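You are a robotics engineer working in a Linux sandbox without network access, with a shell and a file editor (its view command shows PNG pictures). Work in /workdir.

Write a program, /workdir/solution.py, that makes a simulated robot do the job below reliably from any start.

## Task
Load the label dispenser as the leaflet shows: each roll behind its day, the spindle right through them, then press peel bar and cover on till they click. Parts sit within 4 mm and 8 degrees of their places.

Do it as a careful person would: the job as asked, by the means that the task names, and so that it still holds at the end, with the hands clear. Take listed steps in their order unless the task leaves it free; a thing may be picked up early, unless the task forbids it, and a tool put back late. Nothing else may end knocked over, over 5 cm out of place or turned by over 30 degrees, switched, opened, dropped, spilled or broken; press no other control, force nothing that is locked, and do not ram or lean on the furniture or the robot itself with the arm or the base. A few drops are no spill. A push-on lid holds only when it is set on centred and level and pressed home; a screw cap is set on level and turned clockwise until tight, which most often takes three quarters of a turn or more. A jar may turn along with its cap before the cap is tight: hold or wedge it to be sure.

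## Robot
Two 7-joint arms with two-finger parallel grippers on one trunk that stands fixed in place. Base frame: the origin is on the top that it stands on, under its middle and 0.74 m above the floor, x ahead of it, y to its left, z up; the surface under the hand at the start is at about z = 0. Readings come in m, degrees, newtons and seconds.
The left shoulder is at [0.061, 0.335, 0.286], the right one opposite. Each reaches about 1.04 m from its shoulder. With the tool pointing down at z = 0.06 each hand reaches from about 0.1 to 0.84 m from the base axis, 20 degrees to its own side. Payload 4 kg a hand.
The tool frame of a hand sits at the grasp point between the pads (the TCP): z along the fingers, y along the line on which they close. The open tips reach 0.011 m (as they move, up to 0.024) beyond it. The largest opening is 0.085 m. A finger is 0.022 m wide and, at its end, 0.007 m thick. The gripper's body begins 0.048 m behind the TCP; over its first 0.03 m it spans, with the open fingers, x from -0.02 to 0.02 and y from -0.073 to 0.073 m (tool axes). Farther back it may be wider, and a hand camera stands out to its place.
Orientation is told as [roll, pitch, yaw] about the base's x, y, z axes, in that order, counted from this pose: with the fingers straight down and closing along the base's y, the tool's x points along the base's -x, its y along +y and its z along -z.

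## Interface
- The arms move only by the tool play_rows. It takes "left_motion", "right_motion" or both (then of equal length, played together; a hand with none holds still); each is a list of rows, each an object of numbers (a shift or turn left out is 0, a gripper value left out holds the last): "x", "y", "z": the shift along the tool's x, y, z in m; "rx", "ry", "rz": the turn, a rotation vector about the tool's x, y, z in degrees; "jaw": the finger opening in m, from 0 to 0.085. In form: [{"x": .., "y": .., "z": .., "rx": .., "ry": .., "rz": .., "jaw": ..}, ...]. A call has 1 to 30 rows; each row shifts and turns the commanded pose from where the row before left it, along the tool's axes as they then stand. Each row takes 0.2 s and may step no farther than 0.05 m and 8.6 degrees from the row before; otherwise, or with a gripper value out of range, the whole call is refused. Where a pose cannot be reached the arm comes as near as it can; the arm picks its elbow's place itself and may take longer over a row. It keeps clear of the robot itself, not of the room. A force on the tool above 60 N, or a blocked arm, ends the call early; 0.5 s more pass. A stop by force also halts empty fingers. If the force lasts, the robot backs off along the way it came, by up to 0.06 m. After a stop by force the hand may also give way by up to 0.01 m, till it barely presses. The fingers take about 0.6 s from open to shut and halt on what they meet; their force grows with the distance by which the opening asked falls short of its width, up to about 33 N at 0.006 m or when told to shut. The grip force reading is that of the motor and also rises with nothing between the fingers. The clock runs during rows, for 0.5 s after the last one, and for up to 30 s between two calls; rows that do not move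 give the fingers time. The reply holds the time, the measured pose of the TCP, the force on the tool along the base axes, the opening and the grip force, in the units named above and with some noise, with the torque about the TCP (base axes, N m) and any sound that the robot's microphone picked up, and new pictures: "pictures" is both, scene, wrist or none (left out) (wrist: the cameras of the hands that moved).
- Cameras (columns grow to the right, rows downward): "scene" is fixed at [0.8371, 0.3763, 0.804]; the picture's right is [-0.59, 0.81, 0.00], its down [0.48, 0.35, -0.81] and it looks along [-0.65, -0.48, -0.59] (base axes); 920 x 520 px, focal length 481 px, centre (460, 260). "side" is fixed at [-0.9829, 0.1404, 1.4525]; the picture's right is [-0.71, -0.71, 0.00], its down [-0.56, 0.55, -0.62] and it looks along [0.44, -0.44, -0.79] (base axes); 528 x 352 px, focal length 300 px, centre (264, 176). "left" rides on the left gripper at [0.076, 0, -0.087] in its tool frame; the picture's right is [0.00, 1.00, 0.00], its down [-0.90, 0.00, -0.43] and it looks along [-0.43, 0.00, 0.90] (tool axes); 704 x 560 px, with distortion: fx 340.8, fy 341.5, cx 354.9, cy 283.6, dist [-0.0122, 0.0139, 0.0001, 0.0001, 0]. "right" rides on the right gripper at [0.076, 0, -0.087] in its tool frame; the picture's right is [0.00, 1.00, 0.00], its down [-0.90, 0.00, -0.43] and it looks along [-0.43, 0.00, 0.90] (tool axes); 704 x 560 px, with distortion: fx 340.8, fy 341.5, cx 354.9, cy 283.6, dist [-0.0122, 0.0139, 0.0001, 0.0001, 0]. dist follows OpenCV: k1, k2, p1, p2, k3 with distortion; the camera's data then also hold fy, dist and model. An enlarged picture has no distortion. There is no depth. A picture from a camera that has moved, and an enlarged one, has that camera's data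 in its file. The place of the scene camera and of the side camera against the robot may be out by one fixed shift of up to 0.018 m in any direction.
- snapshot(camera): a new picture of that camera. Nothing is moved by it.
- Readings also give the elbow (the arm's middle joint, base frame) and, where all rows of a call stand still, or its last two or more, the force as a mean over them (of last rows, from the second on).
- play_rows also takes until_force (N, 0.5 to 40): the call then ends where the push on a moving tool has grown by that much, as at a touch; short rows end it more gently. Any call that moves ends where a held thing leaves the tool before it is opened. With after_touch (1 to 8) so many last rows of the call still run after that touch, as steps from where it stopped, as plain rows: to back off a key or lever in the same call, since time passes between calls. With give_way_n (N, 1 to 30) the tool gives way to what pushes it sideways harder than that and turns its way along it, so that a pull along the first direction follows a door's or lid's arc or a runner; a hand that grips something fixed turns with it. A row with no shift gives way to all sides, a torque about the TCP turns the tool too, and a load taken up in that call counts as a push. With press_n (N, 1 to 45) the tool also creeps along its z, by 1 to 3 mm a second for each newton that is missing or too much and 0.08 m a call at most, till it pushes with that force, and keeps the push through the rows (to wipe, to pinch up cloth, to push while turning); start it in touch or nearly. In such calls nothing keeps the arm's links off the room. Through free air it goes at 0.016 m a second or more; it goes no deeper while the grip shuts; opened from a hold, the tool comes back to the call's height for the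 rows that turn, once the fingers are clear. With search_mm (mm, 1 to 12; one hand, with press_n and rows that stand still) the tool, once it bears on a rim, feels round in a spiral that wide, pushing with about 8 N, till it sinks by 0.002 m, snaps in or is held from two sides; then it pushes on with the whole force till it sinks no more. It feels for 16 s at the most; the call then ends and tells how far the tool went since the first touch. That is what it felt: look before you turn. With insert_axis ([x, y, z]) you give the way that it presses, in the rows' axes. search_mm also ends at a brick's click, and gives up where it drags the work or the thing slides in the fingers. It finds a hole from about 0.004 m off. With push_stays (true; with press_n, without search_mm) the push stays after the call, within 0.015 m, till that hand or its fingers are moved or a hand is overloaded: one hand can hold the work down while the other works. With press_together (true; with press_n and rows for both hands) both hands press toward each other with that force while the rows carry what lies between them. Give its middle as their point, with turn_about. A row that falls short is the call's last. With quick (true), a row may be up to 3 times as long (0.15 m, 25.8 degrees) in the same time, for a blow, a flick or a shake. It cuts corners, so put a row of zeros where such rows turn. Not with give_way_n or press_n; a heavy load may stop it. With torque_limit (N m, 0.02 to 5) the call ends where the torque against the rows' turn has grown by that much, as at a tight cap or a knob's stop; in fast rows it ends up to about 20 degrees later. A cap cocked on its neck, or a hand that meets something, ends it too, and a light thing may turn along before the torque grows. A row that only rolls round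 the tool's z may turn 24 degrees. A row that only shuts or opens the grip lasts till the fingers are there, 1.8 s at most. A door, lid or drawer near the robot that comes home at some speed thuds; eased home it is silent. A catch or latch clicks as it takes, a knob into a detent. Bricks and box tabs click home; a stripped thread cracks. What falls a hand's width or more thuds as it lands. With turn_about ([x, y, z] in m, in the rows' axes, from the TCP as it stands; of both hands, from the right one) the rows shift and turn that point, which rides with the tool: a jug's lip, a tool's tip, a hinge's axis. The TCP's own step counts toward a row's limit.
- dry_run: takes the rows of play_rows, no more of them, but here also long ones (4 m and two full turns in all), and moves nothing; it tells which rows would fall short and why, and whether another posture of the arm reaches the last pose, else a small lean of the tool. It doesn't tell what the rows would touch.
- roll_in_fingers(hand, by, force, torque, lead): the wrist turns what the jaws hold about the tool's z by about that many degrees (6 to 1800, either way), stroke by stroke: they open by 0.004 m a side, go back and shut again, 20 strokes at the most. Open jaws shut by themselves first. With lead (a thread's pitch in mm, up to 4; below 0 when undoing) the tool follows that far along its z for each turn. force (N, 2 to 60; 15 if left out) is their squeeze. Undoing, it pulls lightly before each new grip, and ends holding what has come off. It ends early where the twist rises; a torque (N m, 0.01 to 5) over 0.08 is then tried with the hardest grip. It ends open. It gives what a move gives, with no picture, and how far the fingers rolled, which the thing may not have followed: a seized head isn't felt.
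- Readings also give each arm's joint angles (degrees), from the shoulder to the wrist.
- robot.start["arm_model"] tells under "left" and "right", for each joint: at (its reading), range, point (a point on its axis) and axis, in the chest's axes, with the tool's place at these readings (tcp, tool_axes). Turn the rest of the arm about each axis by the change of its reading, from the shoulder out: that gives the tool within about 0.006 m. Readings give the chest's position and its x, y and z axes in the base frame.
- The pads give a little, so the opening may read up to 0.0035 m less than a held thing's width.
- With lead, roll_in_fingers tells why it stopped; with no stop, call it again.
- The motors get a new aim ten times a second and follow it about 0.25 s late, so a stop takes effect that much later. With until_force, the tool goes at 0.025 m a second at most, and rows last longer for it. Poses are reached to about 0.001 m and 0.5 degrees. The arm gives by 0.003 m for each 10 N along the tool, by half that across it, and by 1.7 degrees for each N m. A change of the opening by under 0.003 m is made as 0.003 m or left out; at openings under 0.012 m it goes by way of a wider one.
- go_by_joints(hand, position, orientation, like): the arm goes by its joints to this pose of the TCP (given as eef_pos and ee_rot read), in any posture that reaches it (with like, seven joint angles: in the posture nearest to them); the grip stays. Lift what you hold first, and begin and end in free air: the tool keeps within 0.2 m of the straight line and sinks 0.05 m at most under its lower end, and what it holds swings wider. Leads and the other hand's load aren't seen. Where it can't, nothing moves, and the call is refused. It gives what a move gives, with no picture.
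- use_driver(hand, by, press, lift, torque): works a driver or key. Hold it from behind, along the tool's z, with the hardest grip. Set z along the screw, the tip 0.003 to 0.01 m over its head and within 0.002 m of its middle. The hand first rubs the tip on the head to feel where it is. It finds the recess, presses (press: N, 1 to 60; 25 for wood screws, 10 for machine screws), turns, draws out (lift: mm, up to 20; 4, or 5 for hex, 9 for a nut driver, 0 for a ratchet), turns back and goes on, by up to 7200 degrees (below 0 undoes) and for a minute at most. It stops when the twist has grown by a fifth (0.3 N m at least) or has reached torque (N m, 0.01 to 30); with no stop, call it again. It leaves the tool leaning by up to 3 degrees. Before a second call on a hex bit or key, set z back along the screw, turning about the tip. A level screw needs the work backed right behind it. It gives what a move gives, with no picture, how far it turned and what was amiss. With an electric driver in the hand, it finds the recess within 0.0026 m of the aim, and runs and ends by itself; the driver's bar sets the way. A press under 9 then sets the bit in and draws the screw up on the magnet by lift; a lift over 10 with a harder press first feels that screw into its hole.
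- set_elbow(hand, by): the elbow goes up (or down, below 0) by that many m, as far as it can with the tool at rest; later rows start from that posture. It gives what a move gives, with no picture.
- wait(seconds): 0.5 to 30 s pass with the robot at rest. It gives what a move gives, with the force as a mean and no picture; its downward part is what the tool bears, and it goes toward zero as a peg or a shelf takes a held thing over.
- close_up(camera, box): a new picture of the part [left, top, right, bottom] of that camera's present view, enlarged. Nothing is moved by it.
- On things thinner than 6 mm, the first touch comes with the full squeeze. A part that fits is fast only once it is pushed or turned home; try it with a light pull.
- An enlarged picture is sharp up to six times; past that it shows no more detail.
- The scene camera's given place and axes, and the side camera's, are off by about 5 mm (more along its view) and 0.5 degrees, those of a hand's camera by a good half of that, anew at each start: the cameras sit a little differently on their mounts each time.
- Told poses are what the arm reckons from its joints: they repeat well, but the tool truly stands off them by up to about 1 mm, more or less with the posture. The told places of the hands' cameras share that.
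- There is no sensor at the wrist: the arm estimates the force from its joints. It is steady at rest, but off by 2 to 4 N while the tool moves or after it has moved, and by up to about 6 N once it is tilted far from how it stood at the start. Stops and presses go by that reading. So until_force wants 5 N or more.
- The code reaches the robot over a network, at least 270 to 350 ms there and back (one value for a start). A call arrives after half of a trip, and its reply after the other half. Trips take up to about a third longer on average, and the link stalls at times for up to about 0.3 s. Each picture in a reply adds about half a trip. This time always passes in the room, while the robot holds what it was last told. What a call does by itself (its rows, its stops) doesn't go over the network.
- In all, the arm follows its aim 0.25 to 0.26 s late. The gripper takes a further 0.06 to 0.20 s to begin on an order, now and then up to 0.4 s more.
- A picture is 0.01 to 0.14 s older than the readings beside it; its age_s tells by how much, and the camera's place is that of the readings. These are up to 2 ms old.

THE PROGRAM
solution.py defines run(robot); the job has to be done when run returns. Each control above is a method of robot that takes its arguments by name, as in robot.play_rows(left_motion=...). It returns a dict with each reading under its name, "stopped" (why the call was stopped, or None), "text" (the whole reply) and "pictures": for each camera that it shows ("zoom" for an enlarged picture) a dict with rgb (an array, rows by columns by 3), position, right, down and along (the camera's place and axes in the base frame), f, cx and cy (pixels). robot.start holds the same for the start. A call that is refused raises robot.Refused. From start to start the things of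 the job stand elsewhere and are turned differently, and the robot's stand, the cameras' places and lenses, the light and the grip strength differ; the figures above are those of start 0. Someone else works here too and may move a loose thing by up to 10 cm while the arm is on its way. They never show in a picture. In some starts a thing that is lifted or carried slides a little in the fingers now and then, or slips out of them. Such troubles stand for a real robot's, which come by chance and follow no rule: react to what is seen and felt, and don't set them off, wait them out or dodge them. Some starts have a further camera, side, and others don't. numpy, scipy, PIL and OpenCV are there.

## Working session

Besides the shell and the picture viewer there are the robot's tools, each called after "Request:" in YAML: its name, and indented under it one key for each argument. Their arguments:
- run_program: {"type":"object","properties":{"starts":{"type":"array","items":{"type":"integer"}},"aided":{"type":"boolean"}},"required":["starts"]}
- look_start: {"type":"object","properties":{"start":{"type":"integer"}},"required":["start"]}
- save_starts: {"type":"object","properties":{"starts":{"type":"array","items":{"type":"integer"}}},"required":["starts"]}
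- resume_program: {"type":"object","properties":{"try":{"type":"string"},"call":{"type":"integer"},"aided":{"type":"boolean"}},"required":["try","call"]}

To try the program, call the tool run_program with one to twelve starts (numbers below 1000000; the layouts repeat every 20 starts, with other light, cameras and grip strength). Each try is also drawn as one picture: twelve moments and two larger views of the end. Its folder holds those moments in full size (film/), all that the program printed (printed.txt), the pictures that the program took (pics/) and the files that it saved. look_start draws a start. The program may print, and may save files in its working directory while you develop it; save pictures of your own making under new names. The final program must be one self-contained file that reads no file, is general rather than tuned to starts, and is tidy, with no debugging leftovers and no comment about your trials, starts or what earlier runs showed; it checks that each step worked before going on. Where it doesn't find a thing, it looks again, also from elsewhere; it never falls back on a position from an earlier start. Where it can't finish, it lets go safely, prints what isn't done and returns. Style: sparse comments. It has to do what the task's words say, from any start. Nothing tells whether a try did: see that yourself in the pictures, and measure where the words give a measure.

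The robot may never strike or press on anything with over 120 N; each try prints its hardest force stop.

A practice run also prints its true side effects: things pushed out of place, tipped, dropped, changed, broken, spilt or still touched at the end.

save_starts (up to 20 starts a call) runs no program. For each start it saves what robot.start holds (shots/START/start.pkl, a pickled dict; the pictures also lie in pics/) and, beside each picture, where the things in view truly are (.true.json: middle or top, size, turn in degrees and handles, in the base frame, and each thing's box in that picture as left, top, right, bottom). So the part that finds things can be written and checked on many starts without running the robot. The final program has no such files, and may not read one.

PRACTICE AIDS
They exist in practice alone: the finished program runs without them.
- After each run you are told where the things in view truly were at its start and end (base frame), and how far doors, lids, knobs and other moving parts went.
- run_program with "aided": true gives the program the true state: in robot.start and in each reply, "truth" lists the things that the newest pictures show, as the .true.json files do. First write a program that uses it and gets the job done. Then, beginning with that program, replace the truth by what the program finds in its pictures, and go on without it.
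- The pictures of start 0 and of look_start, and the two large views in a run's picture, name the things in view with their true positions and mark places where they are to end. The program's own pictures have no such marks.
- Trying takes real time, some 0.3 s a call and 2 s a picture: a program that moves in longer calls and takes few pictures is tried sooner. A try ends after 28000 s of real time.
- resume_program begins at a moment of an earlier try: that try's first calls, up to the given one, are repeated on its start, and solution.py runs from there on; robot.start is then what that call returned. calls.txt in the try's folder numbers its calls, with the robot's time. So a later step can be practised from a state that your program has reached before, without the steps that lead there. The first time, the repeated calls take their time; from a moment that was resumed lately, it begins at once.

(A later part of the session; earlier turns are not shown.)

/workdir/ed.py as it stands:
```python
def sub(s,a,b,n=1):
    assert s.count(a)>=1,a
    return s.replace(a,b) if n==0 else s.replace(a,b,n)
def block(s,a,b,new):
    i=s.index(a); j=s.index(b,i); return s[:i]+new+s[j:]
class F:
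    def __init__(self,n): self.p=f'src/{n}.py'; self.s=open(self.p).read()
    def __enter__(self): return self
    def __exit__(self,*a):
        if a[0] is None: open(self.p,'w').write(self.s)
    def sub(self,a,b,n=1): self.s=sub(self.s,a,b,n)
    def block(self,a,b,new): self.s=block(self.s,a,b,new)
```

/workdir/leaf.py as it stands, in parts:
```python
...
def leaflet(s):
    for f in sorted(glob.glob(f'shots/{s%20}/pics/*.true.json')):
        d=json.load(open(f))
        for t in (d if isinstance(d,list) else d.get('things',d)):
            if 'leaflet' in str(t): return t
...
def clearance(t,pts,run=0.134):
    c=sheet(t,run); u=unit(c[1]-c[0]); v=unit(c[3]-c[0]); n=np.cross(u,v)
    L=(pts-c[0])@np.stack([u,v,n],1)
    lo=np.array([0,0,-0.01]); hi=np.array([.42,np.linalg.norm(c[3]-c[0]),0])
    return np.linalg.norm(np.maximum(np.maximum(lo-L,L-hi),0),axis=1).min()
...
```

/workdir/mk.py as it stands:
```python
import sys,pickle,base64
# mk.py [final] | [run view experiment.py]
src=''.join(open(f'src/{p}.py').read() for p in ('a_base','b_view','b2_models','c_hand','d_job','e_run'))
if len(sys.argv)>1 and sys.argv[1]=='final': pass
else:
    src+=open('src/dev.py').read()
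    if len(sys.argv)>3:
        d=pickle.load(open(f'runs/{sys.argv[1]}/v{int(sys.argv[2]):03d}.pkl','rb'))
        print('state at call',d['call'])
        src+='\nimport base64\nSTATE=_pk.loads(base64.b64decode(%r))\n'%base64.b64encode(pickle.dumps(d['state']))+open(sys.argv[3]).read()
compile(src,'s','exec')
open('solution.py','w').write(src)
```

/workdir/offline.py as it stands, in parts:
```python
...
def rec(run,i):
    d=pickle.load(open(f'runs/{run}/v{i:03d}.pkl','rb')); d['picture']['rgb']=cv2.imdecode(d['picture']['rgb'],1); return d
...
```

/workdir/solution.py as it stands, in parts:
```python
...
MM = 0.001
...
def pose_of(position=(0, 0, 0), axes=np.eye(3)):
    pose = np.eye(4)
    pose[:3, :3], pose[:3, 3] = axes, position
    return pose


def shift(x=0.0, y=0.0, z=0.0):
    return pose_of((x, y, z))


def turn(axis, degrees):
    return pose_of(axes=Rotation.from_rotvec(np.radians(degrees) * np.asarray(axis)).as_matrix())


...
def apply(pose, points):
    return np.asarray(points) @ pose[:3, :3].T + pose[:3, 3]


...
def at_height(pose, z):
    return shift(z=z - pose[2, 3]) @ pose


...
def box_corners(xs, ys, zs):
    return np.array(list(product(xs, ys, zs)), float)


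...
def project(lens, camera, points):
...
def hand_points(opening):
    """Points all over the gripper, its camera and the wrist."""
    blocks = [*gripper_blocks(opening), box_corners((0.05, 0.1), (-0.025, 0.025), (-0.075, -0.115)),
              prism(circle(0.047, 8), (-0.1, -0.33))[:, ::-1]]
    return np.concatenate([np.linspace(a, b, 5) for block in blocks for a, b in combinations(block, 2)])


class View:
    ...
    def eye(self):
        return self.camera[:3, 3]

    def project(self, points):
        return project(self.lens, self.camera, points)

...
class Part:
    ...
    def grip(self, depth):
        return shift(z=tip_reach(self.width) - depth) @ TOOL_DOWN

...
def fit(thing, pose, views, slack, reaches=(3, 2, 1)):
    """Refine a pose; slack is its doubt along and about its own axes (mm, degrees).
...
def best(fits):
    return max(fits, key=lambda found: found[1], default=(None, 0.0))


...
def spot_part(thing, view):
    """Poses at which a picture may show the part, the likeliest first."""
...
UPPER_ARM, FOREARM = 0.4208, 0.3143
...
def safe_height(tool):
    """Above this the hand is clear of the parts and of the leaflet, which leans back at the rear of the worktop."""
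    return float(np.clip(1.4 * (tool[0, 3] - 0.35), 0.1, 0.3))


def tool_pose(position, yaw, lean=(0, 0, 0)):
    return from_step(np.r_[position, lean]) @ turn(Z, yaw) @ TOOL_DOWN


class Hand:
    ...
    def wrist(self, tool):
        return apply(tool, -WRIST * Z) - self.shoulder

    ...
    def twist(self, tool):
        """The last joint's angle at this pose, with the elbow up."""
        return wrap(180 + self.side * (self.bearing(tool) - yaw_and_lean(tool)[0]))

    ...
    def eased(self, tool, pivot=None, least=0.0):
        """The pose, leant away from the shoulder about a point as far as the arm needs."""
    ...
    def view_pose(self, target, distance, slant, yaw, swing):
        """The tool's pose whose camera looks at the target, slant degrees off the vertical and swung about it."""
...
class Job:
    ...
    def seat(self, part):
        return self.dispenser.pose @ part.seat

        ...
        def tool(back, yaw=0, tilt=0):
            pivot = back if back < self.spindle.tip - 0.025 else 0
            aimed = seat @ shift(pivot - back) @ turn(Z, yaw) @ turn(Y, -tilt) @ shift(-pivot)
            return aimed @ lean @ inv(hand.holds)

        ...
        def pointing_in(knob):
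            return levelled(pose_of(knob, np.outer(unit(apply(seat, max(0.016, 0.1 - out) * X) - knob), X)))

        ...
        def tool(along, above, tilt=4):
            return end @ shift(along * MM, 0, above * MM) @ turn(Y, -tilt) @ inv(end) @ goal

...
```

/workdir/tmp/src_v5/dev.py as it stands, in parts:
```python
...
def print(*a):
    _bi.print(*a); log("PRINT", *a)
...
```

```bash
cd /workdir && cat > tmp/p.py <<'E'
from ed import F
with F('c_hand') as f:
    f.sub("np.clip(1.4 * (tool[0, 3] - 0.35), 0.1, 0.3)", "np.clip(1.75 * (tool[0, 3] - 0.345), 0.1, 0.3)")
    f.sub("""        pose = self.view_pose(np.asarray(target), distance, slant, yaw, swing)
""", """        pose = self.view_pose(np.minimum(target, (FARTHEST_LOOK, np.inf, np.inf)), distance, slant, yaw, swing)
""")
    f.sub("""UPPER_ARM, FOREARM = 0.4208, 0.3143
""", """UPPER_ARM, FOREARM = 0.4208, 0.3143
FARTHEST_LOOK = 0.49
""")
    f.sub("""                self.reply = self.robot.play_rows(**{f"{self.name}_motion": rows}, **({"until_force": force} if force else {}))
""", """                guard = {"until_force": force} if force else {}
                self.reply = self.robot.play_rows(**{f"{self.name}_motion": rows}, **guard)
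""")
    f.sub("""        poses = [self.eased(tool_pose(start[:3, 3] + s * (goal - start)[:3, 3], yaw0 + s * sweep, lean0 + s * (lean1 - lean0)),
                            least=least) for s in np.cumsum(speed) / speed.sum()]
""", """        poses = [tool_pose(start[:3, 3] + s * (goal - start)[:3, 3], yaw0 + s * sweep, lean0 + s * (lean1 - lean0))
                 for s in np.cumsum(speed) / speed.sum()]
        poses = [self.eased(pose, least=least) for pose in poses]
""")
with F('b2_models') as f:
    f.sub("""        return [(pose @ turn(X, lean), turn(Z, flip) @ shift(-along) @ turn(Y, pitch) @ self.grip(depth))
                for lean, flip, along, pitch, depth in product(self.leans, self.flips, self.alongs, self.pitches, self.depths)]
""", """        choices = product(self.leans, self.flips, self.alongs, self.pitches, self.depths)
        return [(pose @ turn(X, lean), turn(Z, flip) @ shift(-along) @ turn(Y, pitch) @ self.grip(depth))
                for lean, flip, along, pitch, depth in choices]
""")
    f.sub("""turn(Y, 90) @ self.grip(depth)) for spin, depth in product(range(0, 360, 15), (0.007, 0.002))]""",
          """turn(Y, 90) @ self.grip(depth))
                for spin, depth in product(range(0, 360, 15), (0.007, 0.002))]""")
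with F('d_job') as f:
    f.sub("middle[0] < 0.38", "middle[0] < 0.365")
    f.sub("""                    other.pose = next((pose for pose, quality in spot_part(other, view) if quality > 0.5), None)
""", """                    other.pose = next((pose for pose, quality in spot_part(other, view)
                                       if quality > 0.5 and pose[0, 3] < LEAFLET_FOOT), None)
""")
    f.sub("""MEETING_POINT = (0.41, 0.0, 0.26)
""", """MEETING_POINT = (0.41, 0.0, 0.26)
LEAFLET_FOOT = 0.44  # beyond this, what looks like a part may be print
""")
    f.sub("""            return leans[0] + 2 * leans[1] + 5000 * tight + 1500 * tool[2, 3] + 200 * abs(way[1][0, 3]) + 5 * (placed[1, 0] * hand.side > 0) \\
                + 0.02 * (abs(hand.twist(tool)) + abs(hand.twist(placed))) + 200 * (abs(hand.twist(placed)) > 160)
""", """            twists = [abs(hand.twist(end)) for end in (tool, placed)]
            return (leans[0] + 2 * leans[1] + 5000 * tight + 1500 * tool[2, 3] + 200 * abs(way[1][0, 3])
                    + 5 * (placed[1, 0] * hand.side > 0) + 0.02 * sum(twists) + 200 * (twists[1] > 160))
""")
    f.sub("""            pose, quality = fit(dispenser, pose, [view], (6, 6, 0.7 if hand in self.calibrated else 4, 0, 0, 2), (7, 4, 2, 1))
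""", """            slack = (6, 6, 0.7 if hand in self.calibrated else 4, 0, 0, 2)
            pose, quality = fit(dispenser, pose, [view], slack, (7, 4, 2, 1))
""")
    f.sub("""(4, 1, 3, cant, slack, 0.5), (4, 3, 2, 1)) for slide, tilt, aside in product(slides, tilts, asides))""",
          """(4, 1, 3, cant, slack, 0.5), (4, 3, 2, 1))
                        for slide, tilt, aside in product(slides, tilts, asides))""")
    f.sub("""            starts = [held @ turn(Z, yaw) @ turn(Y, tilt) for yaw, tilt in ((0, 0), (0, 1.5), (0, -1.5), (0.7, 0), (-0.7, 0))]
            held, quality = best(fit(spindle, start, views, (1.5, 1.5, 2, 0, 6, 0.7), (25, 12, 6, 3, 2)) for start in starts)
""", """            held, quality = best(
                fit(spindle, held @ turn(Z, yaw) @ turn(Y, tilt), views, (1.5, 1.5, 2, 0, 6, 0.7), (25, 12, 6, 3, 2))
                for yaw, tilt in ((0, 0), (0, 1.5), (0, -1.5), (0.7, 0), (-0.7, 0)))
""")
    f.sub("""        starts = apply(at_height(pose_of(knob, seat[:3, :3]), 0), MM * box_corners(range(-30, 31, 10), (-10, 0, 10), (10, 22, 34)))
        pose, quality = best(fit(spindle, pointing_in(start), views, (6, 4, 4, 0, 0.3, 0.3), (6, 4, 2, 1.5)) for start in starts)
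""", """        grid = MM * box_corners(range(-30, 31, 10), (-10, 0, 10), (10, 22, 34))
        pose, quality = best(fit(spindle, pointing_in(start), views, (6, 4, 4, 0, 0.3, 0.3), (6, 4, 2, 1.5))
                             for start in apply(at_height(pose_of(knob, seat[:3, :3]), 0), grid))
""")
E
python3 tmp/p.py && python3 mk.py final && awk 'length>125' solution.py; grep -n "safe_height" solution.py
python3 - <<'E'
from leaf import *
import types
d=rec('044_start81',1); st=d['state']
for name,side in (('left',1),('right',-1)):
    h=Hand.__new__(Hand); h.name=name; h.side=side; h.bracket=st['hands'][name]['bracket']; h.mount=np.eye(4); h.shoulder=st['hands'][name]['shoulder']
    worst=[]; far=0
    for x in np.arange(0.3,0.56,0.02):
      for y in np.arange(-0.17,0.6,0.05):
        for dist,slant in ((0.24,28),(0.24,0),(0.28,28),(0.36,15),(0.38,0)):
            T=h.view_pose(np.minimum((x,side*y,0.03),(FARTHEST_LOOK,9,9)),dist,slant,90,np.eye(4))
            P=apply(T,hand_points(.085))
            c=min(clearance(LL,P,.153) for LL in LS) if 'LS' in globals() else None
            if c is None: LS=[leaflet(s) for s in (1,9,14,16)]; continue
            worst.append((round(c*1000),round(x,2),round(side*y,2),dist,slant,np.round(T[:3,3],2).tolist()))
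            far=max(far,np.linalg.norm(h.wrist(T)))
    print(name,sorted(worst)[:3],'farthest wrist',far)
E
```

```text
            region = np.r_[apply(held, spindle.corners), apply(dispenser.pose, box_corners((-0.03, 0.11), (-0.065, 0), (0,)))]
773:def safe_height(tool):
954:            if pose[2, 3] >= safe_height(pose):
1211:        hand.travel(hand.eased(at_height(hover, max(hover[2, 3], safe_height(hover)))), jaw=opening)
left [(2, np.float64(0.44), np.float64(-0.17), 0.24, 28, [0.44, -0.21, 0.18]), (2, np.float64(0.5), np.float64(-0.12), 0.24, 28, [0.49, -0.21, 0.26]), (2, np.float64(0.5), np.float64(-0.12), 0.28, 28, [0.49, -0.21, 0.26])] farthest wrist 0.7937528424590586
right [(0, np.float64(0.48), np.float64(-0.18), 0.24, 0, [0.48, -0.21, 0.24]), (0, np.float64(0.5), np.float64(-0.18), 0.24, 0, [0.49, -0.21, 0.26]), (0, np.float64(0.52), np.float64(-0.18), 0.24, 0, [0.49, -0.21, 0.26])] farthest wrist 0.7951396859868639
```

```bash
cd /workdir && cat > tmp/p.py <<'E'
from ed import F
with F('c_hand') as f:
    f.sub("np.clip(1.75 * (tool[0, 3] - 0.345), 0.1, 0.3)", "np.clip(1.75 * (tool[0, 3] - 0.325), 0.1, 0.31)")
    f.sub("""        while True:
            pose = self.eased(shift(*(target - apply(tool @ camera, distance * Z))) @ tool, target, 2.0)
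            if pose[2, 3] >= safe_height(pose):
                return pose
            distance += 0.02
""", """        pose = self.eased(shift(*(target - apply(tool @ camera, distance * Z))) @ tool, target, 2.0)
        pose = at_height(pose, max(pose[2, 3], safe_height(pose)))
        wrist = self.wrist(pose)
        within = min(1.0, np.sqrt(REACH ** 2 - wrist[2] ** 2) / np.hypot(*wrist[:2]))
        return shift(*((within - 1) * wrist[:2])) @ pose
""")
    f.sub("FARTHEST_LOOK = 0.49\n", "REACH = 0.715                   # from the shoulder to the wrist's centre\nFARTHEST_LOOK = 0.49\n")
    f.sub("np.linalg.norm(self.wrist(tool)) < 0.715", "np.linalg.norm(self.wrist(tool)) < REACH")
with F('d_job') as f:
    f.sub("middle[0] < 0.365", "middle[0] < 0.38")
    f.sub("""            region = np.r_[apply(held, spindle.corners), apply(dispenser.pose, box_corners((-0.03, 0.11), (-0.065, 0), (0,)))]
""", """            strip = box_corners((-0.03, 0.11), (-0.065, 0), (0,))
            region = np.r_[apply(held, spindle.corners), apply(dispenser.pose, strip)]
""")
E
python3 tmp/p.py && python3 mk.py final && awk 'length>125' solution.py
python3 - <<'E'
from leaf import *
d=rec('044_start81',1); st=d['state']; LS=[leaflet(s) for s in (1,9,14,16)]
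for name,side in (('left',1),('right',-1)):
    h=Hand.__new__(Hand); h.name=name; h.side=side; h.bracket=st['hands'][name]['bracket']; h.mount=np.eye(4); h.shoulder=st['hands'][name]['shoulder']
    worst=[]; far=0; out=0; n=0
    for x in np.arange(0.3,0.56,0.02):
      for y in np.arange(-0.17,0.7,0.05):
        for dist,slant in ((0.24,28),(0.24,0),(0.28,28),(0.36,15),(0.38,0)):
            T=h.view_pose(np.minimum((x,side*y,0.03),(FARTHEST_LOOK,9,9)),dist,slant,90,np.eye(4))
            P=apply(T,hand_points(.085))
            c=min(clearance(LL,P,.153) for LL in LS)
            worst.append((round(c*1000),round(float(x),2),round(float(side*y),2),dist,slant,np.round(T[:3,3],2).tolist()))
            far=max(far,np.linalg.norm(h.wrist(T)))
            px=project(d['lens'],T@h.bracket,np.array([x,side*y,0.03])); n+=1; out+=not(60<px[0]<644 and 40<px[1]<400)
    print(name,sorted(worst)[:3],'farthest wrist',far,'badly framed',out,n)
# usual poses
for tgt,dist,slant,sw in (((0.35,-0.3,0.023),0.28,0,28),((0.417,-0.27,0.02),0.28,28,0),((0.417,-0.27,0.02),0.28,0,0)):
    T=h.view_pose(np.array(tgt),dist,slant,90,turn(Y,sw)); print(np.round(T[:3,3],3),project(d['lens'],T@h.bracket,np.array(tgt)).round())
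E
```

```text
left [(14, 0.42, -0.17, 0.24, 28, [0.42, -0.2, 0.17]), (14, 0.44, -0.17, 0.24, 28, [0.44, -0.2, 0.2]), (15, 0.44, -0.17, 0.28, 28, [0.44, -0.22, 0.2])] farthest wrist 0.7150000000000001 badly framed 0 1260
right [(12, 0.48, -0.18, 0.24, 0, [0.48, -0.21, 0.27]), (13, 0.46, -0.18, 0.24, 0, [0.46, -0.21, 0.24]), (14, 0.42, -0.23, 0.24, 28, [0.42, -0.2, 0.17])] farthest wrist 0.7150000000000001 badly framed 0 1260
[ 0.43  -0.332  0.184] [361. 284.]
[ 0.417 -0.218  0.185] [355. 284.]
[ 0.417 -0.302  0.19 ] [355. 284.]
```

Request:
run_program:
  starts: [161,164,167,168,169,170,171,172,174,176,178,179]

```text
start 161: the program ran to its end; ended at 619 s after 315 calls; force stops 0; side effects: none; picture: runs/049_start161/film.png
truly, at the start (base frame, m): label dispenser middle [0.257, 0.014, 0.032], turned -151.0 degrees; monday label roll middle [0.257, 0.294, 0.034], turned 2.0 degrees; tuesday label roll middle [0.346, 0.213, 0.034], turned 2.0 degrees; wednesday label roll middle [0.34, 0.381, 0.034], turned 2.0 degrees; thursday label roll middle [0.259, 0.238, 0.034], turned 2.0 degrees; friday label roll middle [0.342, 0.325, 0.034], turned 2.0 degrees; saturday label roll middle [0.255, 0.35, 0.034], turned 2.0 degrees; sunday label roll middle [0.344, 0.269, 0.034], turned 2.0 degrees; roll spindle middle [0.316, -0.272, 0.021], turned 180.0 degrees; peel bar middle [0.35, -0.27, 0.023], turned -90.0 degrees; dispenser cover middle [0.417, -0.27, 0.025], turned -90.0 degrees; label dispenser leaflet middle [0.565, 0.117, 0.133], turned -79.0 degrees; roll board middle [0.3, 0.295, 0.007], turned -88.0 degrees; parts rest middle [0.375, -0.27, 0.01], turned -90.0 degrees
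truly, at the end (base frame, m): label dispenser middle [0.255, 0.019, 0.032], turned -90.0 degrees; monday label roll middle [0.282, 0.108, 0.036], turned 0.0 degrees; tuesday label roll middle [0.282, 0.08, 0.035], turned -180.0 degrees; wednesday label roll middle [0.282, 0.048, 0.035], turned -180.0 degrees; thursday label roll middle [0.282, 0.019, 0.036], turned 0.0 degrees; friday label roll middle [0.282, -0.011, 0.035], turned 0.0 degrees; saturday label roll middle [0.282, -0.04, 0.036], turned 0.0 degrees; sunday label roll middle [0.282, -0.07, 0.035], turned -180.0 degrees; roll spindle middle [0.282, 0.005, 0.034], turned -180.0 degrees; peel bar middle [0.226, 0.019, 0.023], turned -90.0 degrees; dispenser cover middle [0.282, 0.019, 0.065], turned -90.0 degrees; green t-shirt middle [0.392, -0.677, 0.044], its own corners (two of the hem, then the upper outer ends) [[0.297, -0.687, 0.005], [0.402, -0.658, 0.002], [0.312, -0.807, 0.012], [0.322, -0.617, 0.001]], the middle of its top edge [0.503, -0.71, 0.005], 12% lying open; parts rest middle [0.375, -0.27, 0.01], turned -90.0 degrees; roll board middle [0.3, 0.295, 0.007], turned -88.0 degrees; label dispenser leaflet middle [0.565, 0.117, 0.133], turned -79.0 degrees
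truly, parts that move: brown delivery carton back wall turns from 90 (shut) to 0 (open) degrees: 178 at the start, 178 to 178 on the way, 178 at the end; brown delivery carton back bottom flap turns from 90 (shut) to 0 (open) degrees: 0 at the start, 0 to 0 on the way, 0 at the end; brown delivery carton left wall turns from 90 (shut) to 0 (open) degrees: 2 at the start, 2 to 2 on the way, 2 at the end; brown delivery carton left bottom flap turns from 90 (shut) to 0 (open) degrees: 0 at the start, 0 to 0 on the way, 0 at the end

start 164: the program ran to its end; ended at 634 s after 315 calls; force stops 0; side effects: none; picture: runs/049_start164/film.png
truly, at the start (base frame, m): label dispenser middle [0.274, 0.133, 0.032], turned 149.0 degrees; monday label roll middle [0.245, 0.399, 0.034], turned -2.0 degrees; tuesday label roll middle [0.328, 0.312, 0.034], turned -2.0 degrees; wednesday label roll middle [0.334, 0.48, 0.034], turned -2.0 degrees; thursday label roll middle [0.243, 0.343, 0.034], turned -2.0 degrees; friday label roll middle [0.332, 0.424, 0.034], turned -2.0 degrees; saturday label roll middle [0.247, 0.455, 0.034], turned -2.0 degrees; sunday label roll middle [0.33, 0.368, 0.034], turned -2.0 degrees; roll spindle middle [0.308, -0.197, 0.021], turned -179.0 degrees; peel bar middle [0.343, -0.194, 0.023], turned -89.0 degrees; dispenser cover middle [0.41, -0.193, 0.025], turned -89.0 degrees; label dispenser leaflet middle [0.579, 0.061, 0.133], turned -95.0 degrees; roll board middle [0.288, 0.398, 0.007], turned -92.0 degrees; parts rest middle [0.368, -0.194, 0.01], turned -89.0 degrees
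truly, at the end (base frame, m): label dispenser middle [0.256, 0.116, 0.032], turned -90.0 degrees; monday label roll middle [0.283, 0.205, 0.036], turned 0.0 degrees; tuesday label roll middle [0.283, 0.176, 0.035], turned 180.0 degrees; wednesday label roll middle [0.283, 0.146, 0.035], turned 180.0 degrees; thursday label roll middle [0.283, 0.116, 0.036], turned 0.0 degrees; friday label roll middle [0.283, 0.086, 0.035], turned 180.0 degrees; saturday label roll middle [0.282, 0.056, 0.035], turned 0.0 degrees; sunday label roll middle [0.282, 0.026, 0.035], turned 180.0 degrees; roll spindle middle [0.283, 0.102, 0.034], turned 180.0 degrees; peel bar middle [0.227, 0.116, 0.023], turned -90.0 degrees; dispenser cover middle [0.283, 0.116, 0.065], turned -90.0 degrees; green t-shirt middle [0.392, -0.578, 0.044], its own corners (two of the hem, then the upper outer ends) [[0.297, -0.587, 0.005], [0.402, -0.558, 0.002], [0.311, -0.707, 0.012], [0.322, -0.518, 0.001]], the middle of its top edge [0.503, -0.61, 0.005], 12% lying open; roll board middle [0.288, 0.398, 0.007], turned -92.0 degrees; parts rest middle [0.368, -0.194, 0.01], turned -89.0 degrees

start 167: the program ran to its end; ended at 596 s after 313 calls; force stops 0; side effects: none; picture: runs/049_start167/film.png
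truly, at the start (base frame, m): label dispenser middle [0.248, 0.014, 0.032], turned -99.0 degrees; monday label roll middle [0.245, 0.284, 0.034], turned 10.0 degrees; tuesday label roll middle [0.344, 0.217, 0.034], turned 10.0 degrees; wednesday label roll middle [0.315, 0.382, 0.034], turned 10.0 degrees; thursday label roll middle [0.255, 0.229, 0.034], turned 10.0 degrees; friday label roll middle [0.325, 0.327, 0.034], turned 10.0 degrees; saturday label roll middle [0.235, 0.339, 0.034], turned 10.0 degrees; sunday label roll middle [0.334, 0.272, 0.034], turned 10.0 degrees; roll spindle middle [0.316, -0.272, 0.021], turned 180.0 degrees; peel bar middle [0.358, -0.252, 0.023], turned 90.0 degrees; dispenser cover middle [0.417, -0.27, 0.025], turned -90.0 degrees; label dispenser leaflet middle [0.582, 0.042, 0.133], turned -92.0 degrees; parts rest middle [0.375, -0.27, 0.01], turned -90.0 degrees; roll board middle [0.287, 0.292, 0.007], turned -80.0 degrees
truly, at the end (base frame, m): label dispenser middle [0.255, 0.018, 0.032], turned -90.0 degrees; monday label roll middle [0.283, 0.107, 0.036], turned 0.0 degrees; tuesday label roll middle [0.283, 0.077, 0.035], turned 180.0 degrees; wednesday label roll middle [0.283, 0.047, 0.035], turned 179.0 degrees; thursday label roll middle [0.282, 0.017, 0.036], turned 0.0 degrees; friday label roll middle [0.282, -0.013, 0.035], turned 180.0 degrees; saturday label roll middle [0.282, -0.043, 0.035], turned 0.0 degrees; sunday label roll middle [0.282, -0.073, 0.035], turned 179.0 degrees; roll spindle middle [0.282, 0.004, 0.034], turned 180.0 degrees; peel bar middle [0.226, 0.018, 0.023], turned 89.0 degrees; dispenser cover middle [0.282, 0.018, 0.065], turned -90.0 degrees; green t-shirt middle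 [0.392, -0.677, 0.044], its own corners (two of the hem, then the upper outer ends) [[0.297, -0.687, 0.005], [0.402, -0.658, 0.002], [0.312, -0.807, 0.012], [0.322, -0.617, 0.001]], the middle of its top edge [0.503, -0.71, 0.005], 12% lying open; parts rest middle [0.375, -0.27, 0.01], turned -90.0 degrees; roll board middle [0.287, 0.292, 0.007], turned -80.0 degrees
truly, parts that move: brown delivery carton back bottom flap turns from 90 (shut) to 0 (open) degrees: 0 at the start, 0 to 0 on the way, 0 at the end; brown delivery carton left bottom flap turns from 90 (shut) to 0 (open) degrees: 0 at the start, 0 to 0 on the way, 0 at the end

start 168: the program ran to its end; ended at 658 s after 321 calls; force stops 0; side effects: none; picture: runs/049_start168/film.png
truly, at the start (base frame, m): label dispenser middle [0.296, -0.018, 0.032], turned 153.0 degrees; monday label roll middle [0.256, 0.244, 0.034], turned 2.0 degrees; tuesday label roll middle [0.345, 0.163, 0.034], turned 2.0 degrees; wednesday label roll middle [0.339, 0.33, 0.034], turned 2.0 degrees; thursday label roll middle [0.258, 0.188, 0.034], turned 2.0 degrees; friday label roll middle [0.341, 0.274, 0.034], turned 2.0 degrees; saturday label roll middle [0.254, 0.3, 0.034], turned 2.0 degrees; sunday label roll middle [0.343, 0.219, 0.034], turned 2.0 degrees; roll spindle middle [0.303, -0.38, 0.021], turned -175.0 degrees; peel bar middle [0.337, -0.374, 0.023], turned -85.0 degrees; dispenser cover middle [0.404, -0.368, 0.025], turned -85.0 degrees; label dispenser leaflet middle [0.555, 0.033, 0.133], turned -93.0 degrees; roll board middle [0.299, 0.245, 0.007], turned -88.0 degrees; parts rest middle [0.362, -0.372, 0.01], turned -85.0 degrees
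truly, at the end (base frame, m): label dispenser middle [0.256, -0.034, 0.032], turned -90.0 degrees; monday label roll middle [0.282, 0.056, 0.036], turned 0.0 degrees; tuesday label roll middle [0.282, 0.027, 0.035], turned -180.0 degrees; wednesday label roll middle [0.282, -0.004, 0.035], turned -180.0 degrees; thursday label roll middle [0.283, -0.034, 0.035], turned 0.0 degrees; friday label roll middle [0.283, -0.064, 0.035], turned -180.0 degrees; saturday label roll middle [0.283, -0.094, 0.036], turned 0.0 degrees; sunday label roll middle [0.283, -0.124, 0.035], turned -180.0 degrees; roll spindle middle [0.283, -0.048, 0.034], turned -180.0 degrees; peel bar middle [0.227, -0.035, 0.023], turned -90.0 degrees; dispenser cover middle [0.283, -0.034, 0.065], turned -90.0 degrees; parts rest middle [0.362, -0.372, 0.01], turned -85.0 degrees; green t-shirt middle [0.392, -0.728, 0.044], its own corners (two of the hem, then the upper outer ends) [[0.297, -0.737, 0.005], [0.402, -0.708, 0.002], [0.311, -0.857, 0.012], [0.322, -0.668, 0.001]], the middle of its top edge [0.503, -0.76, 0.005], 12% lying open; roll board middle [0.299, 0.245, 0.007], turned -88.0 degrees

start 169: the program ran to its end; ended at 655 s after 333 calls; force stops 0; side effects: none; picture: runs/049_start169/film.png
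truly, at the start (base frame, m): label dispenser middle [0.262, 0.038, 0.032], turned -102.0 degrees; monday label roll middle [0.237, 0.305, 0.034], turned 7.0 degrees; tuesday label roll middle [0.332, 0.231, 0.034], turned 7.0 degrees; wednesday label roll middle [0.313, 0.398, 0.034], turned 7.0 degrees; thursday label roll middle [0.244, 0.249, 0.034], turned 7.0 degrees; friday label roll middle [0.319, 0.343, 0.034], turned 7.0 degrees; saturday label roll middle [0.231, 0.36, 0.034], turned 7.0 degrees; sunday label roll middle [0.326, 0.287, 0.034], turned 7.0 degrees; roll spindle middle [0.304, -0.269, 0.021], turned -178.0 degrees; peel bar middle [0.338, -0.265, 0.023], turned -88.0 degrees; dispenser cover middle [0.405, -0.263, 0.025], turned -88.0 degrees; parts rest middle [0.363, -0.264, 0.01], turned -88.0 degrees; label dispenser leaflet middle [0.546, 0.143, 0.133], turned -86.0 degrees; roll board middle [0.28, 0.31, 0.007], turned -83.0 degrees
truly, at the end (base frame, m): label dispenser middle [0.255, 0.03, 0.032], turned -90.0 degrees; monday label roll middle [0.282, 0.119, 0.036], turned 0.0 degrees; tuesday label roll middle [0.282, 0.091, 0.035], turned -180.0 degrees; wednesday label roll middle [0.282, 0.06, 0.035], turned 180.0 degrees; thursday label roll middle [0.282, 0.03, 0.036], turned 0.0 degrees; friday label roll middle [0.282, 0.0, 0.035], turned 180.0 degrees; saturday label roll middle [0.282, -0.029, 0.035], turned 0.0 degrees; sunday label roll middle [0.282, -0.06, 0.035], turned 180.0 degrees; roll spindle middle [0.282, 0.016, 0.034], turned -180.0 degrees; peel bar middle [0.226, 0.03, 0.023], turned -90.0 degrees; dispenser cover middle [0.282, 0.03, 0.065], turned -90.0 degrees; green t-shirt middle [0.392, -0.677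, 0.044], its own corners (two of the hem, then the upper outer ends) [[0.297, -0.687, 0.005], [0.402, -0.658, 0.002], [0.312, -0.807, 0.012], [0.322, -0.617, 0.001]], the middle of its top edge [0.503, -0.71, 0.005], 12% lying open; parts rest middle [0.363, -0.264, 0.01], turned -88.0 degrees; roll board middle [0.281, 0.31, 0.007], turned -83.0 degrees; label dispenser leaflet middle [0.546, 0.143, 0.133], turned -86.0 degrees; rinse pipe middle [0.52, 0.4, -0.155], turned -90.0 degrees
truly, parts that move: brown delivery carton back wall turns from 90 (shut) to 0 (open) degrees: 178 at the start, 178 to 178 on the way, 178 at the end; brown delivery carton back bottom flap turns from 90 (shut) to 0 (open) degrees: 0 at the start, 0 to 0 on the way, 0 at the end; brown delivery carton left wall turns from 90 (shut) to 0 (open) degrees: 2 at the start, 2 to 2 on the way, 2 at the end; brown delivery carton left bottom flap turns from 90 (shut) to 0 (open) degrees: 0 at the start, 0 to 0 on the way, 0 at the end
Monday roll: it slipped out of the fingers

start 170: the program ran to its end; ended at 654 s after 326 calls; force stops 0; side effects: none; picture: runs/049_start170/film.png
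truly, at the start (base frame, m): label dispenser middle [0.265, 0.054, 0.032], turned -5.0 degrees; monday label roll middle [0.247, 0.314, 0.034], turned -13.0 degrees; tuesday label roll middle [0.312, 0.213, 0.034], turned -13.0 degrees; wednesday label roll middle [0.349, 0.377, 0.034], turned -13.0 degrees; thursday label roll middle [0.235, 0.259, 0.034], turned -13.0 degrees; friday label roll middle [0.337, 0.322, 0.034], turned -13.0 degrees; saturday label roll middle [0.259, 0.369, 0.034], turned -13.0 degrees; sunday label roll middle [0.325, 0.268, 0.034], turned -13.0 degrees; roll spindle middle [0.308, -0.286, 0.021], turned -177.0 degrees; peel bar middle [0.342, -0.282, 0.023], turned -87.0 degrees; dispenser cover middle [0.409, -0.278, 0.025], turned -87.0 degrees; label dispenser leaflet middle [0.573, -0.028, 0.133], turned -91.0 degrees; roll board middle [0.289, 0.304, 0.007], turned -103.0 degrees; parts rest middle [0.367, -0.28, 0.01], turned -87.0 degrees
truly, at the end (base frame, m): label dispenser middle [0.256, 0.028, 0.032], turned -90.0 degrees; monday label roll middle [0.283, 0.119, 0.036], turned 0.0 degrees; tuesday label roll middle [0.283, 0.089, 0.035], turned 180.0 degrees; wednesday label roll middle [0.283, 0.059, 0.035], turned 180.0 degrees; thursday label roll middle [0.283, 0.029, 0.036], turned 0.0 degrees; friday label roll middle [0.283, -0.001, 0.035], turned 180.0 degrees; saturday label roll middle [0.283, -0.031, 0.036], turned 0.0 degrees; sunday label roll middle [0.283, -0.061, 0.035], turned 180.0 degrees; roll spindle middle [0.283, 0.015, 0.034], turned 180.0 degrees; peel bar middle [0.227, 0.028, 0.023], turned -90.0 degrees; dispenser cover middle [0.283, 0.028, 0.065], turned -90.0 degrees; green t-shirt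 middle [0.392, -0.677, 0.044], its own corners (two of the hem, then the upper outer ends) [[0.297, -0.687, 0.005], [0.402, -0.658, 0.002], [0.312, -0.807, 0.012], [0.322, -0.617, 0.001]], the middle of its top edge [0.503, -0.71, 0.005], 12% lying open; parts rest middle [0.367, -0.28, 0.01], turned -86.0 degrees; roll board middle [0.288, 0.305, 0.007], turned -103.0 degrees

start 171: the program ran to its end; ended at 630 s after 311 calls; force stops 0; side effects: none; picture: runs/049_start171/film.png
truly, at the start (base frame, m): label dispenser middle [0.28, 0.052, 0.032], turned 109.0 degrees; monday label roll middle [0.239, 0.313, 0.034], turned 1.0 degrees; tuesday label roll middle [0.327, 0.23, 0.034], turned 1.0 degrees; wednesday label roll middle [0.323, 0.398, 0.034], turned 1.0 degrees; thursday label roll middle [0.24, 0.257, 0.034], turned 1.0 degrees; friday label roll middle [0.324, 0.342, 0.034], turned 1.0 degrees; saturday label roll middle [0.238, 0.369, 0.034], turned 1.0 degrees; sunday label roll middle [0.326, 0.286, 0.034], turned 1.0 degrees; roll spindle middle [0.309, -0.288, 0.021], turned -177.0 degrees; peel bar middle [0.344, -0.284, 0.023], turned -87.0 degrees; dispenser cover middle [0.429, -0.374, 0.024], turned 91.0 degrees; label dispenser leaflet middle [0.584, -0.01, 0.133], turned -90.0 degrees; roll board middle [0.282, 0.313, 0.007], turned -89.0 degrees; parts rest middle [0.368, -0.283, 0.01], turned -87.0 degrees
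truly, at the end (base frame, m): label dispenser middle [0.256, 0.038, 0.032], turned -90.0 degrees; monday label roll middle [0.283, 0.128, 0.035], turned 0.0 degrees; tuesday label roll middle [0.283, 0.098, 0.035], turned 180.0 degrees; wednesday label roll middle [0.283, 0.068, 0.035], turned 180.0 degrees; thursday label roll middle [0.283, 0.038, 0.036], turned 0.0 degrees; friday label roll middle [0.283, 0.008, 0.035], turned 180.0 degrees; saturday label roll middle [0.283, -0.021, 0.035], turned 0.0 degrees; sunday label roll middle [0.283, -0.052, 0.035], turned 180.0 degrees; roll spindle middle [0.283, 0.024, 0.034], turned 180.0 degrees; peel bar middle [0.227, 0.038, 0.023], turned -90.0 degrees; dispenser cover middle [0.283, 0.038, 0.065], turned 90.0 degrees; green t-shirt middle [0.392, -0.678, 0.044], its own corners (two of the hem, then the upper outer ends) [[0.297, -0.687, 0.005], [0.402, -0.658, 0.002], [0.311, -0.807, 0.012], [0.322, -0.618, 0.001]], the middle of its top edge [0.503, -0.71, 0.005], 12% lying open; parts rest middle [0.369, -0.283, 0.01], turned -87.0 degrees; roll board middle [0.281, 0.313, 0.007], turned -89.0 degrees; rinse pipe middle [0.52, 0.4, -0.155], turned -90.0 degrees
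truly, parts that move: brown delivery carton back wall turns from 90 (shut) to 0 (open) degrees: 178 at the start, 178 to 178 on the way, 178 at the end; brown delivery carton back top flap turns from 90 (shut) to 0 (open) degrees: 0 at the start, 0 to 0 on the way, 0 at the end; brown delivery carton left wall turns from 90 (shut) to 0 (open) degrees: 2 at the start, 2 to 2 on the way, 2 at the end; brown delivery carton left top flap turns from 90 (shut) to 0 (open) degrees: 0 at the start, 0 to 0 on the way, 0 at the end

start 172: the program ran to its end; ended at 638 s after 315 calls; force stops 0; side effects: none; picture: runs/049_start172/film.png
truly, at the start (base frame, m): label dispenser middle [0.274, 0.101, 0.032], turned 120.0 degrees; monday label roll middle [0.247, 0.36, 0.034], turned 0.0 degrees; tuesday label roll middle [0.333, 0.276, 0.034], turned 0.0 degrees; wednesday label roll middle [0.333, 0.444, 0.034], turned 0.0 degrees; thursday label roll middle [0.247, 0.304, 0.034], turned 0.0 degrees; friday label roll middle [0.333, 0.388, 0.034], turned 0.0 degrees; saturday label roll middle [0.247, 0.416, 0.034], turned 0.0 degrees; sunday label roll middle [0.333, 0.332, 0.034], turned 0.0 degrees; roll spindle middle [0.314, -0.202, 0.021], turned 180.0 degrees; peel bar middle [0.348, -0.2, 0.023], turned -90.0 degrees; dispenser cover middle [0.415, -0.2, 0.025], turned -90.0 degrees; label dispenser leaflet middle [0.582, 0.04, 0.133], turned -90.0 degrees; parts rest middle [0.373, -0.2, 0.01], turned -90.0 degrees; roll board middle [0.29, 0.36, 0.007], turned -90.0 degrees
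truly, at the end (base frame, m): label dispenser middle [0.256, 0.086, 0.032], turned -90.0 degrees; monday label roll middle [0.284, 0.176, 0.035], turned 0.0 degrees; tuesday label roll middle [0.283, 0.146, 0.035], turned 179.0 degrees; wednesday label roll middle [0.283, 0.117, 0.035], turned 179.0 degrees; thursday label roll middle [0.283, 0.087, 0.036], turned 0.0 degrees; friday label roll middle [0.283, 0.057, 0.035], turned 179.0 degrees; saturday label roll middle [0.283, 0.027, 0.036], turned 0.0 degrees; sunday label roll middle [0.282, -0.003, 0.035], turned 179.0 degrees; roll spindle middle [0.283, 0.072, 0.034], turned 180.0 degrees; peel bar middle [0.227, 0.086, 0.023], turned -90.0 degrees; dispenser cover middle [0.283, 0.086, 0.065], turned -90.0 degrees; green t-shirt middle [0.392, -0.627, 0.044], its own corners (two of the hem, then the upper outer ends) [[0.297, -0.637, 0.005], [0.402, -0.608, 0.002], [0.312, -0.757, 0.012], [0.322, -0.567, 0.001]], the middle of its top edge [0.503, -0.66, 0.005], 12% lying open; roll board middle [0.289, 0.36, 0.007], turned -90.0 degrees; parts rest middle [0.373, -0.2, 0.01], turned -90.0 degrees; rinse pipe middle [0.52, 0.45, -0.155], turned -90.0 degrees

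start 174: the program ran to its end; ended at 694 s after 359 calls; force stops 0; side effects: none; picture: runs/049_start174/film.png
truly, at the start (base frame, m): label dispenser middle [0.259, 0.054, 0.032], turned -97.0 degrees; monday label roll middle [0.253, 0.312, 0.034], turned 4.0 degrees; tuesday label roll middle [0.345, 0.234, 0.034], turned 4.0 degrees; wednesday label roll middle [0.333, 0.402, 0.034], turned 4.0 degrees; thursday label roll middle [0.257, 0.256, 0.034], turned 4.0 degrees; friday label roll middle [0.337, 0.346, 0.034], turned 4.0 degrees; saturday label roll middle [0.249, 0.368, 0.034], turned 4.0 degrees; sunday label roll middle [0.341, 0.29, 0.034], turned 4.0 degrees; roll spindle middle [0.304, -0.284, 0.021], turned -174.0 degrees; peel bar middle [0.337, -0.279, 0.023], turned -84.0 degrees; dispenser cover middle [0.404, -0.272, 0.025], turned -84.0 degrees; label dispenser leaflet middle [0.541, 0.125, 0.133], turned -91.0 degrees; roll board middle [0.296, 0.315, 0.007], turned -86.0 degrees; parts rest middle [0.362, -0.276, 0.01], turned -84.0 degrees
truly, at the end (base frame, m): label dispenser middle [0.256, 0.032, 0.032], turned -90.0 degrees; monday label roll middle [0.283, 0.121, 0.036], turned 0.0 degrees; tuesday label roll middle [0.283, 0.091, 0.035], turned 180.0 degrees; wednesday label roll middle [0.283, 0.061, 0.035], turned 180.0 degrees; thursday label roll middle [0.283, 0.031, 0.035], turned 180.0 degrees; friday label roll middle [0.283, 0.001, 0.035], turned 180.0 degrees; saturday label roll middle [0.282, -0.029, 0.036], turned 0.0 degrees; sunday label roll middle [0.282, -0.059, 0.035], turned 179.0 degrees; roll spindle middle [0.283, 0.018, 0.034], turned 180.0 degrees; peel bar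 middle [0.227, 0.032, 0.023], turned -91.0 degrees; dispenser cover middle [0.283, 0.032, 0.065], turned -91.0 degrees; green t-shirt middle [0.392, -0.678, 0.044], its own corners (two of the hem, then the upper outer ends) [[0.297, -0.687, 0.005], [0.402, -0.658, 0.002], [0.311, -0.807, 0.012], [0.322, -0.618, 0.001]], the middle of its top edge [0.503, -0.71, 0.005], 12% lying open; parts rest middle [0.362, -0.276, 0.01], turned -84.0 degrees; roll board middle [0.296, 0.315, 0.007], turned -86.0 degrees; label dispenser leaflet middle [0.541, 0.125, 0.133], turned -91.0 degrees; rinse pipe middle [0.52, 0.4, -0.155], turned -90.0 degrees
Thursday roll: it slipped out of the fingers

start 176: the program ran to its end; ended at 600 s after 316 calls; force stops 0; side effects: none; picture: runs/049_start176/film.png
truly, at the start (base frame, m): label dispenser middle [0.251, -0.065, 0.032], turned -103.0 degrees; monday label roll middle [0.246, 0.214, 0.034], turned 2.0 degrees; tuesday label roll middle [0.335, 0.133, 0.034], turned 2.0 degrees; wednesday label roll middle [0.329, 0.301, 0.034], turned 2.0 degrees; thursday label roll middle [0.248, 0.158, 0.034], turned 2.0 degrees; friday label roll middle [0.331, 0.245, 0.034], turned 2.0 degrees; saturday label roll middle [0.244, 0.27, 0.034], turned 2.0 degrees; sunday label roll middle [0.333, 0.189, 0.034], turned 2.0 degrees; roll spindle middle [0.309, -0.399, 0.021], turned 178.0 degrees; peel bar middle [0.344, -0.398, 0.023], turned -92.0 degrees; dispenser cover middle [0.411, -0.4, 0.025], turned -92.0 degrees; label dispenser leaflet middle [0.542, 0.0, 0.133], turned -102.0 degrees; parts rest middle [0.369, -0.398, 0.01], turned -92.0 degrees; roll board middle [0.289, 0.215, 0.007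], turned -88.0 degrees
truly, at the end (base frame, m): label dispenser middle [0.256, -0.065, 0.032], turned -90.0 degrees; monday label roll middle [0.283, 0.024, 0.036], turned 0.0 degrees; tuesday label roll middle [0.283, -0.004, 0.035], turned 180.0 degrees; wednesday label roll middle [0.283, -0.035, 0.035], turned 180.0 degrees; thursday label roll middle [0.283, -0.064, 0.035], turned 180.0 degrees; friday label roll middle [0.283, -0.095, 0.035], turned 180.0 degrees; saturday label roll middle [0.283, -0.124, 0.036], turned 0.0 degrees; sunday label roll middle [0.282, -0.155, 0.035], turned 180.0 degrees; roll spindle middle [0.283, -0.08, 0.034], turned 180.0 degrees; peel bar middle [0.227, -0.065, 0.023], turned -90.0 degrees; dispenser cover middle [0.283, -0.065, 0.065], turned -90.0 degrees; parts rest middle [0.369, -0.398, 0.01], turned -92.0 degrees; roll board middle [0.289, 0.215, 0.007], turned -88.0 degrees; green t-shirt middle [0.392, -0.778, 0.044], its own corners (two of the hem, then the upper outer ends) [[0.297, -0.787, 0.005], [0.402, -0.758, 0.002], [0.311, -0.907, 0.012], [0.322, -0.718, 0.001]], the middle of its top edge [0.503, -0.81, 0.005], 12% lying open

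start 178: the program ran to its end; ended at 641 s after 313 calls; force stops 0; side effects: none; picture: runs/049_start178/film.png
truly, at the start (base frame, m): label dispenser middle [0.257, 0.055, 0.032], turned -136.0 degrees; monday label roll middle [0.244, 0.306, 0.034], turned 1.0 degrees; tuesday label roll middle [0.332, 0.224, 0.034], turned 1.0 degrees; wednesday label roll middle [0.329, 0.392, 0.034], turned 1.0 degrees; thursday label roll middle [0.245, 0.25, 0.034], turned 1.0 degrees; friday label roll middle [0.33, 0.336, 0.034], turned 1.0 degrees; saturday label roll middle [0.244, 0.362, 0.034], turned 1.0 degrees; sunday label roll middle [0.331, 0.28, 0.034], turned 1.0 degrees; roll spindle middle [0.316, -0.272, 0.021], turned 180.0 degrees; peel bar middle [0.35, -0.27, 0.023], turned -90.0 degrees; dispenser cover middle [0.417, -0.27, 0.025], turned -90.0 degrees; parts rest middle [0.375, -0.27, 0.01], turned -90.0 degrees; label dispenser leaflet middle [0.571, 0.118, 0.133], turned -97.0 degrees; roll board middle [0.287, 0.307, 0.007], turned -89.0 degrees
truly, at the end (base frame, m): label dispenser middle [0.255, 0.028, 0.032], turned -90.0 degrees; monday label roll middle [0.282, 0.117, 0.036], turned 0.0 degrees; tuesday label roll middle [0.282, 0.088, 0.035], turned 179.0 degrees; wednesday label roll middle [0.282, 0.057, 0.035], turned 179.0 degrees; thursday label roll middle [0.282, 0.028, 0.036], turned 0.0 degrees; friday label roll middle [0.282, -0.002, 0.035], turned 179.0 degrees; saturday label roll middle [0.282, -0.032, 0.036], turned 0.0 degrees; sunday label roll middle [0.281, -0.062, 0.035], turned 179.0 degrees; roll spindle middle [0.282, 0.014, 0.034], turned 180.0 degrees; peel bar middle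 [0.226, 0.028, 0.023], turned -90.0 degrees; dispenser cover middle [0.282, 0.028, 0.065], turned -91.0 degrees; green t-shirt middle [0.392, -0.677, 0.044], its own corners (two of the hem, then the upper outer ends) [[0.297, -0.687, 0.005], [0.402, -0.658, 0.002], [0.312, -0.807, 0.012], [0.322, -0.617, 0.001]], the middle of its top edge [0.503, -0.71, 0.005], 12% lying open; parts rest middle [0.375, -0.27, 0.01], turned -90.0 degrees; roll board middle [0.288, 0.307, 0.007], turned -89.0 degrees; label dispenser leaflet middle [0.571, 0.118, 0.133], turned -97.0 degrees; rinse pipe middle [0.52, 0.4, -0.155], turned -90.0 degrees
truly, parts that move: brown delivery carton back wall turns from 90 (shut) to 0 (open) degrees: 178 at the start, 178 to 178 on the way, 178 at the end; brown delivery carton back top flap turns from 90 (shut) to 0 (open) degrees: 0 at the start, 0 to 0 on the way, 0 at the end; brown delivery carton left wall turns from 90 (shut) to 0 (open) degrees: 2 at the start, 2 to 2 on the way, 2 at the end; brown delivery carton left top flap turns from 90 (shut) to 0 (open) degrees: 0 at the start, 0 to 0 on the way, 0 at the end

start 179: the program ran to its end; ended at 623 s after 317 calls; force stops 0; side effects: none; picture: runs/049_start179/film.png
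truly, at the start (base frame, m): label dispenser middle [0.277, -0.017, 0.032], turned -123.0 degrees; monday label roll middle [0.25, 0.269, 0.034], turned -2.0 degrees; tuesday label roll middle [0.333, 0.182, 0.034], turned -2.0 degrees; wednesday label roll middle [0.339, 0.35, 0.034], turned -2.0 degrees; thursday label roll middle [0.248, 0.213, 0.034], turned -2.0 degrees; friday label roll middle [0.337, 0.294, 0.034], turned -2.0 degrees; saturday label roll middle [0.252, 0.325, 0.034], turned -2.0 degrees; sunday label roll middle [0.335, 0.238, 0.034], turned -2.0 degrees; roll spindle middle [0.316, -0.322, 0.021], turned 180.0 degrees; peel bar middle [0.35, -0.32, 0.023], turned -90.0 degrees; dispenser cover middle [0.417, -0.32, 0.025], turned -90.0 degrees; label dispenser leaflet middle [0.576, 0.068, 0.133], turned -94.0 degrees; roll board middle [0.293, 0.268, 0.007], turned -92.0 degrees; parts rest middle [0.375, -0.32, 0.01], turned -90.0 degrees; rinse pipe middle [0.52, 0.35, -0.155], turned -90.0 degrees
truly, at the end (base frame, m): label dispenser middle [0.256, -0.014, 0.032], turned -90.0 degrees; monday label roll middle [0.283, 0.077, 0.036], turned 0.0 degrees; tuesday label roll middle [0.283, 0.047, 0.035], turned 180.0 degrees; wednesday label roll middle [0.283, 0.017, 0.035], turned 180.0 degrees; thursday label roll middle [0.283, -0.013, 0.036], turned 0.0 degrees; friday label roll middle [0.283, -0.043, 0.035], turned 180.0 degrees; saturday label roll middle [0.283, -0.073, 0.036], turned 0.0 degrees; sunday label roll middle [0.283, -0.103, 0.035], turned 180.0 degrees; roll spindle middle [0.283, -0.028, 0.034], turned 180.0 degrees; peel bar middle [0.227, -0.014, 0.023], turned -90.0 degrees; dispenser cover middle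 [0.283, -0.014, 0.065], turned -90.0 degrees; parts rest middle [0.375, -0.32, 0.01], turned -90.0 degrees; green t-shirt middle [0.392, -0.728, 0.044], its own corners (two of the hem, then the upper outer ends) [[0.297, -0.737, 0.005], [0.402, -0.708, 0.002], [0.311, -0.857, 0.012], [0.322, -0.668, 0.001]], the middle of its top edge [0.503, -0.76, 0.005], 12% lying open; roll board middle [0.292, 0.268, 0.007], turned -92.0 degrees; label dispenser leaflet middle [0.576, 0.068, 0.133], turned -94.0 degrees
```

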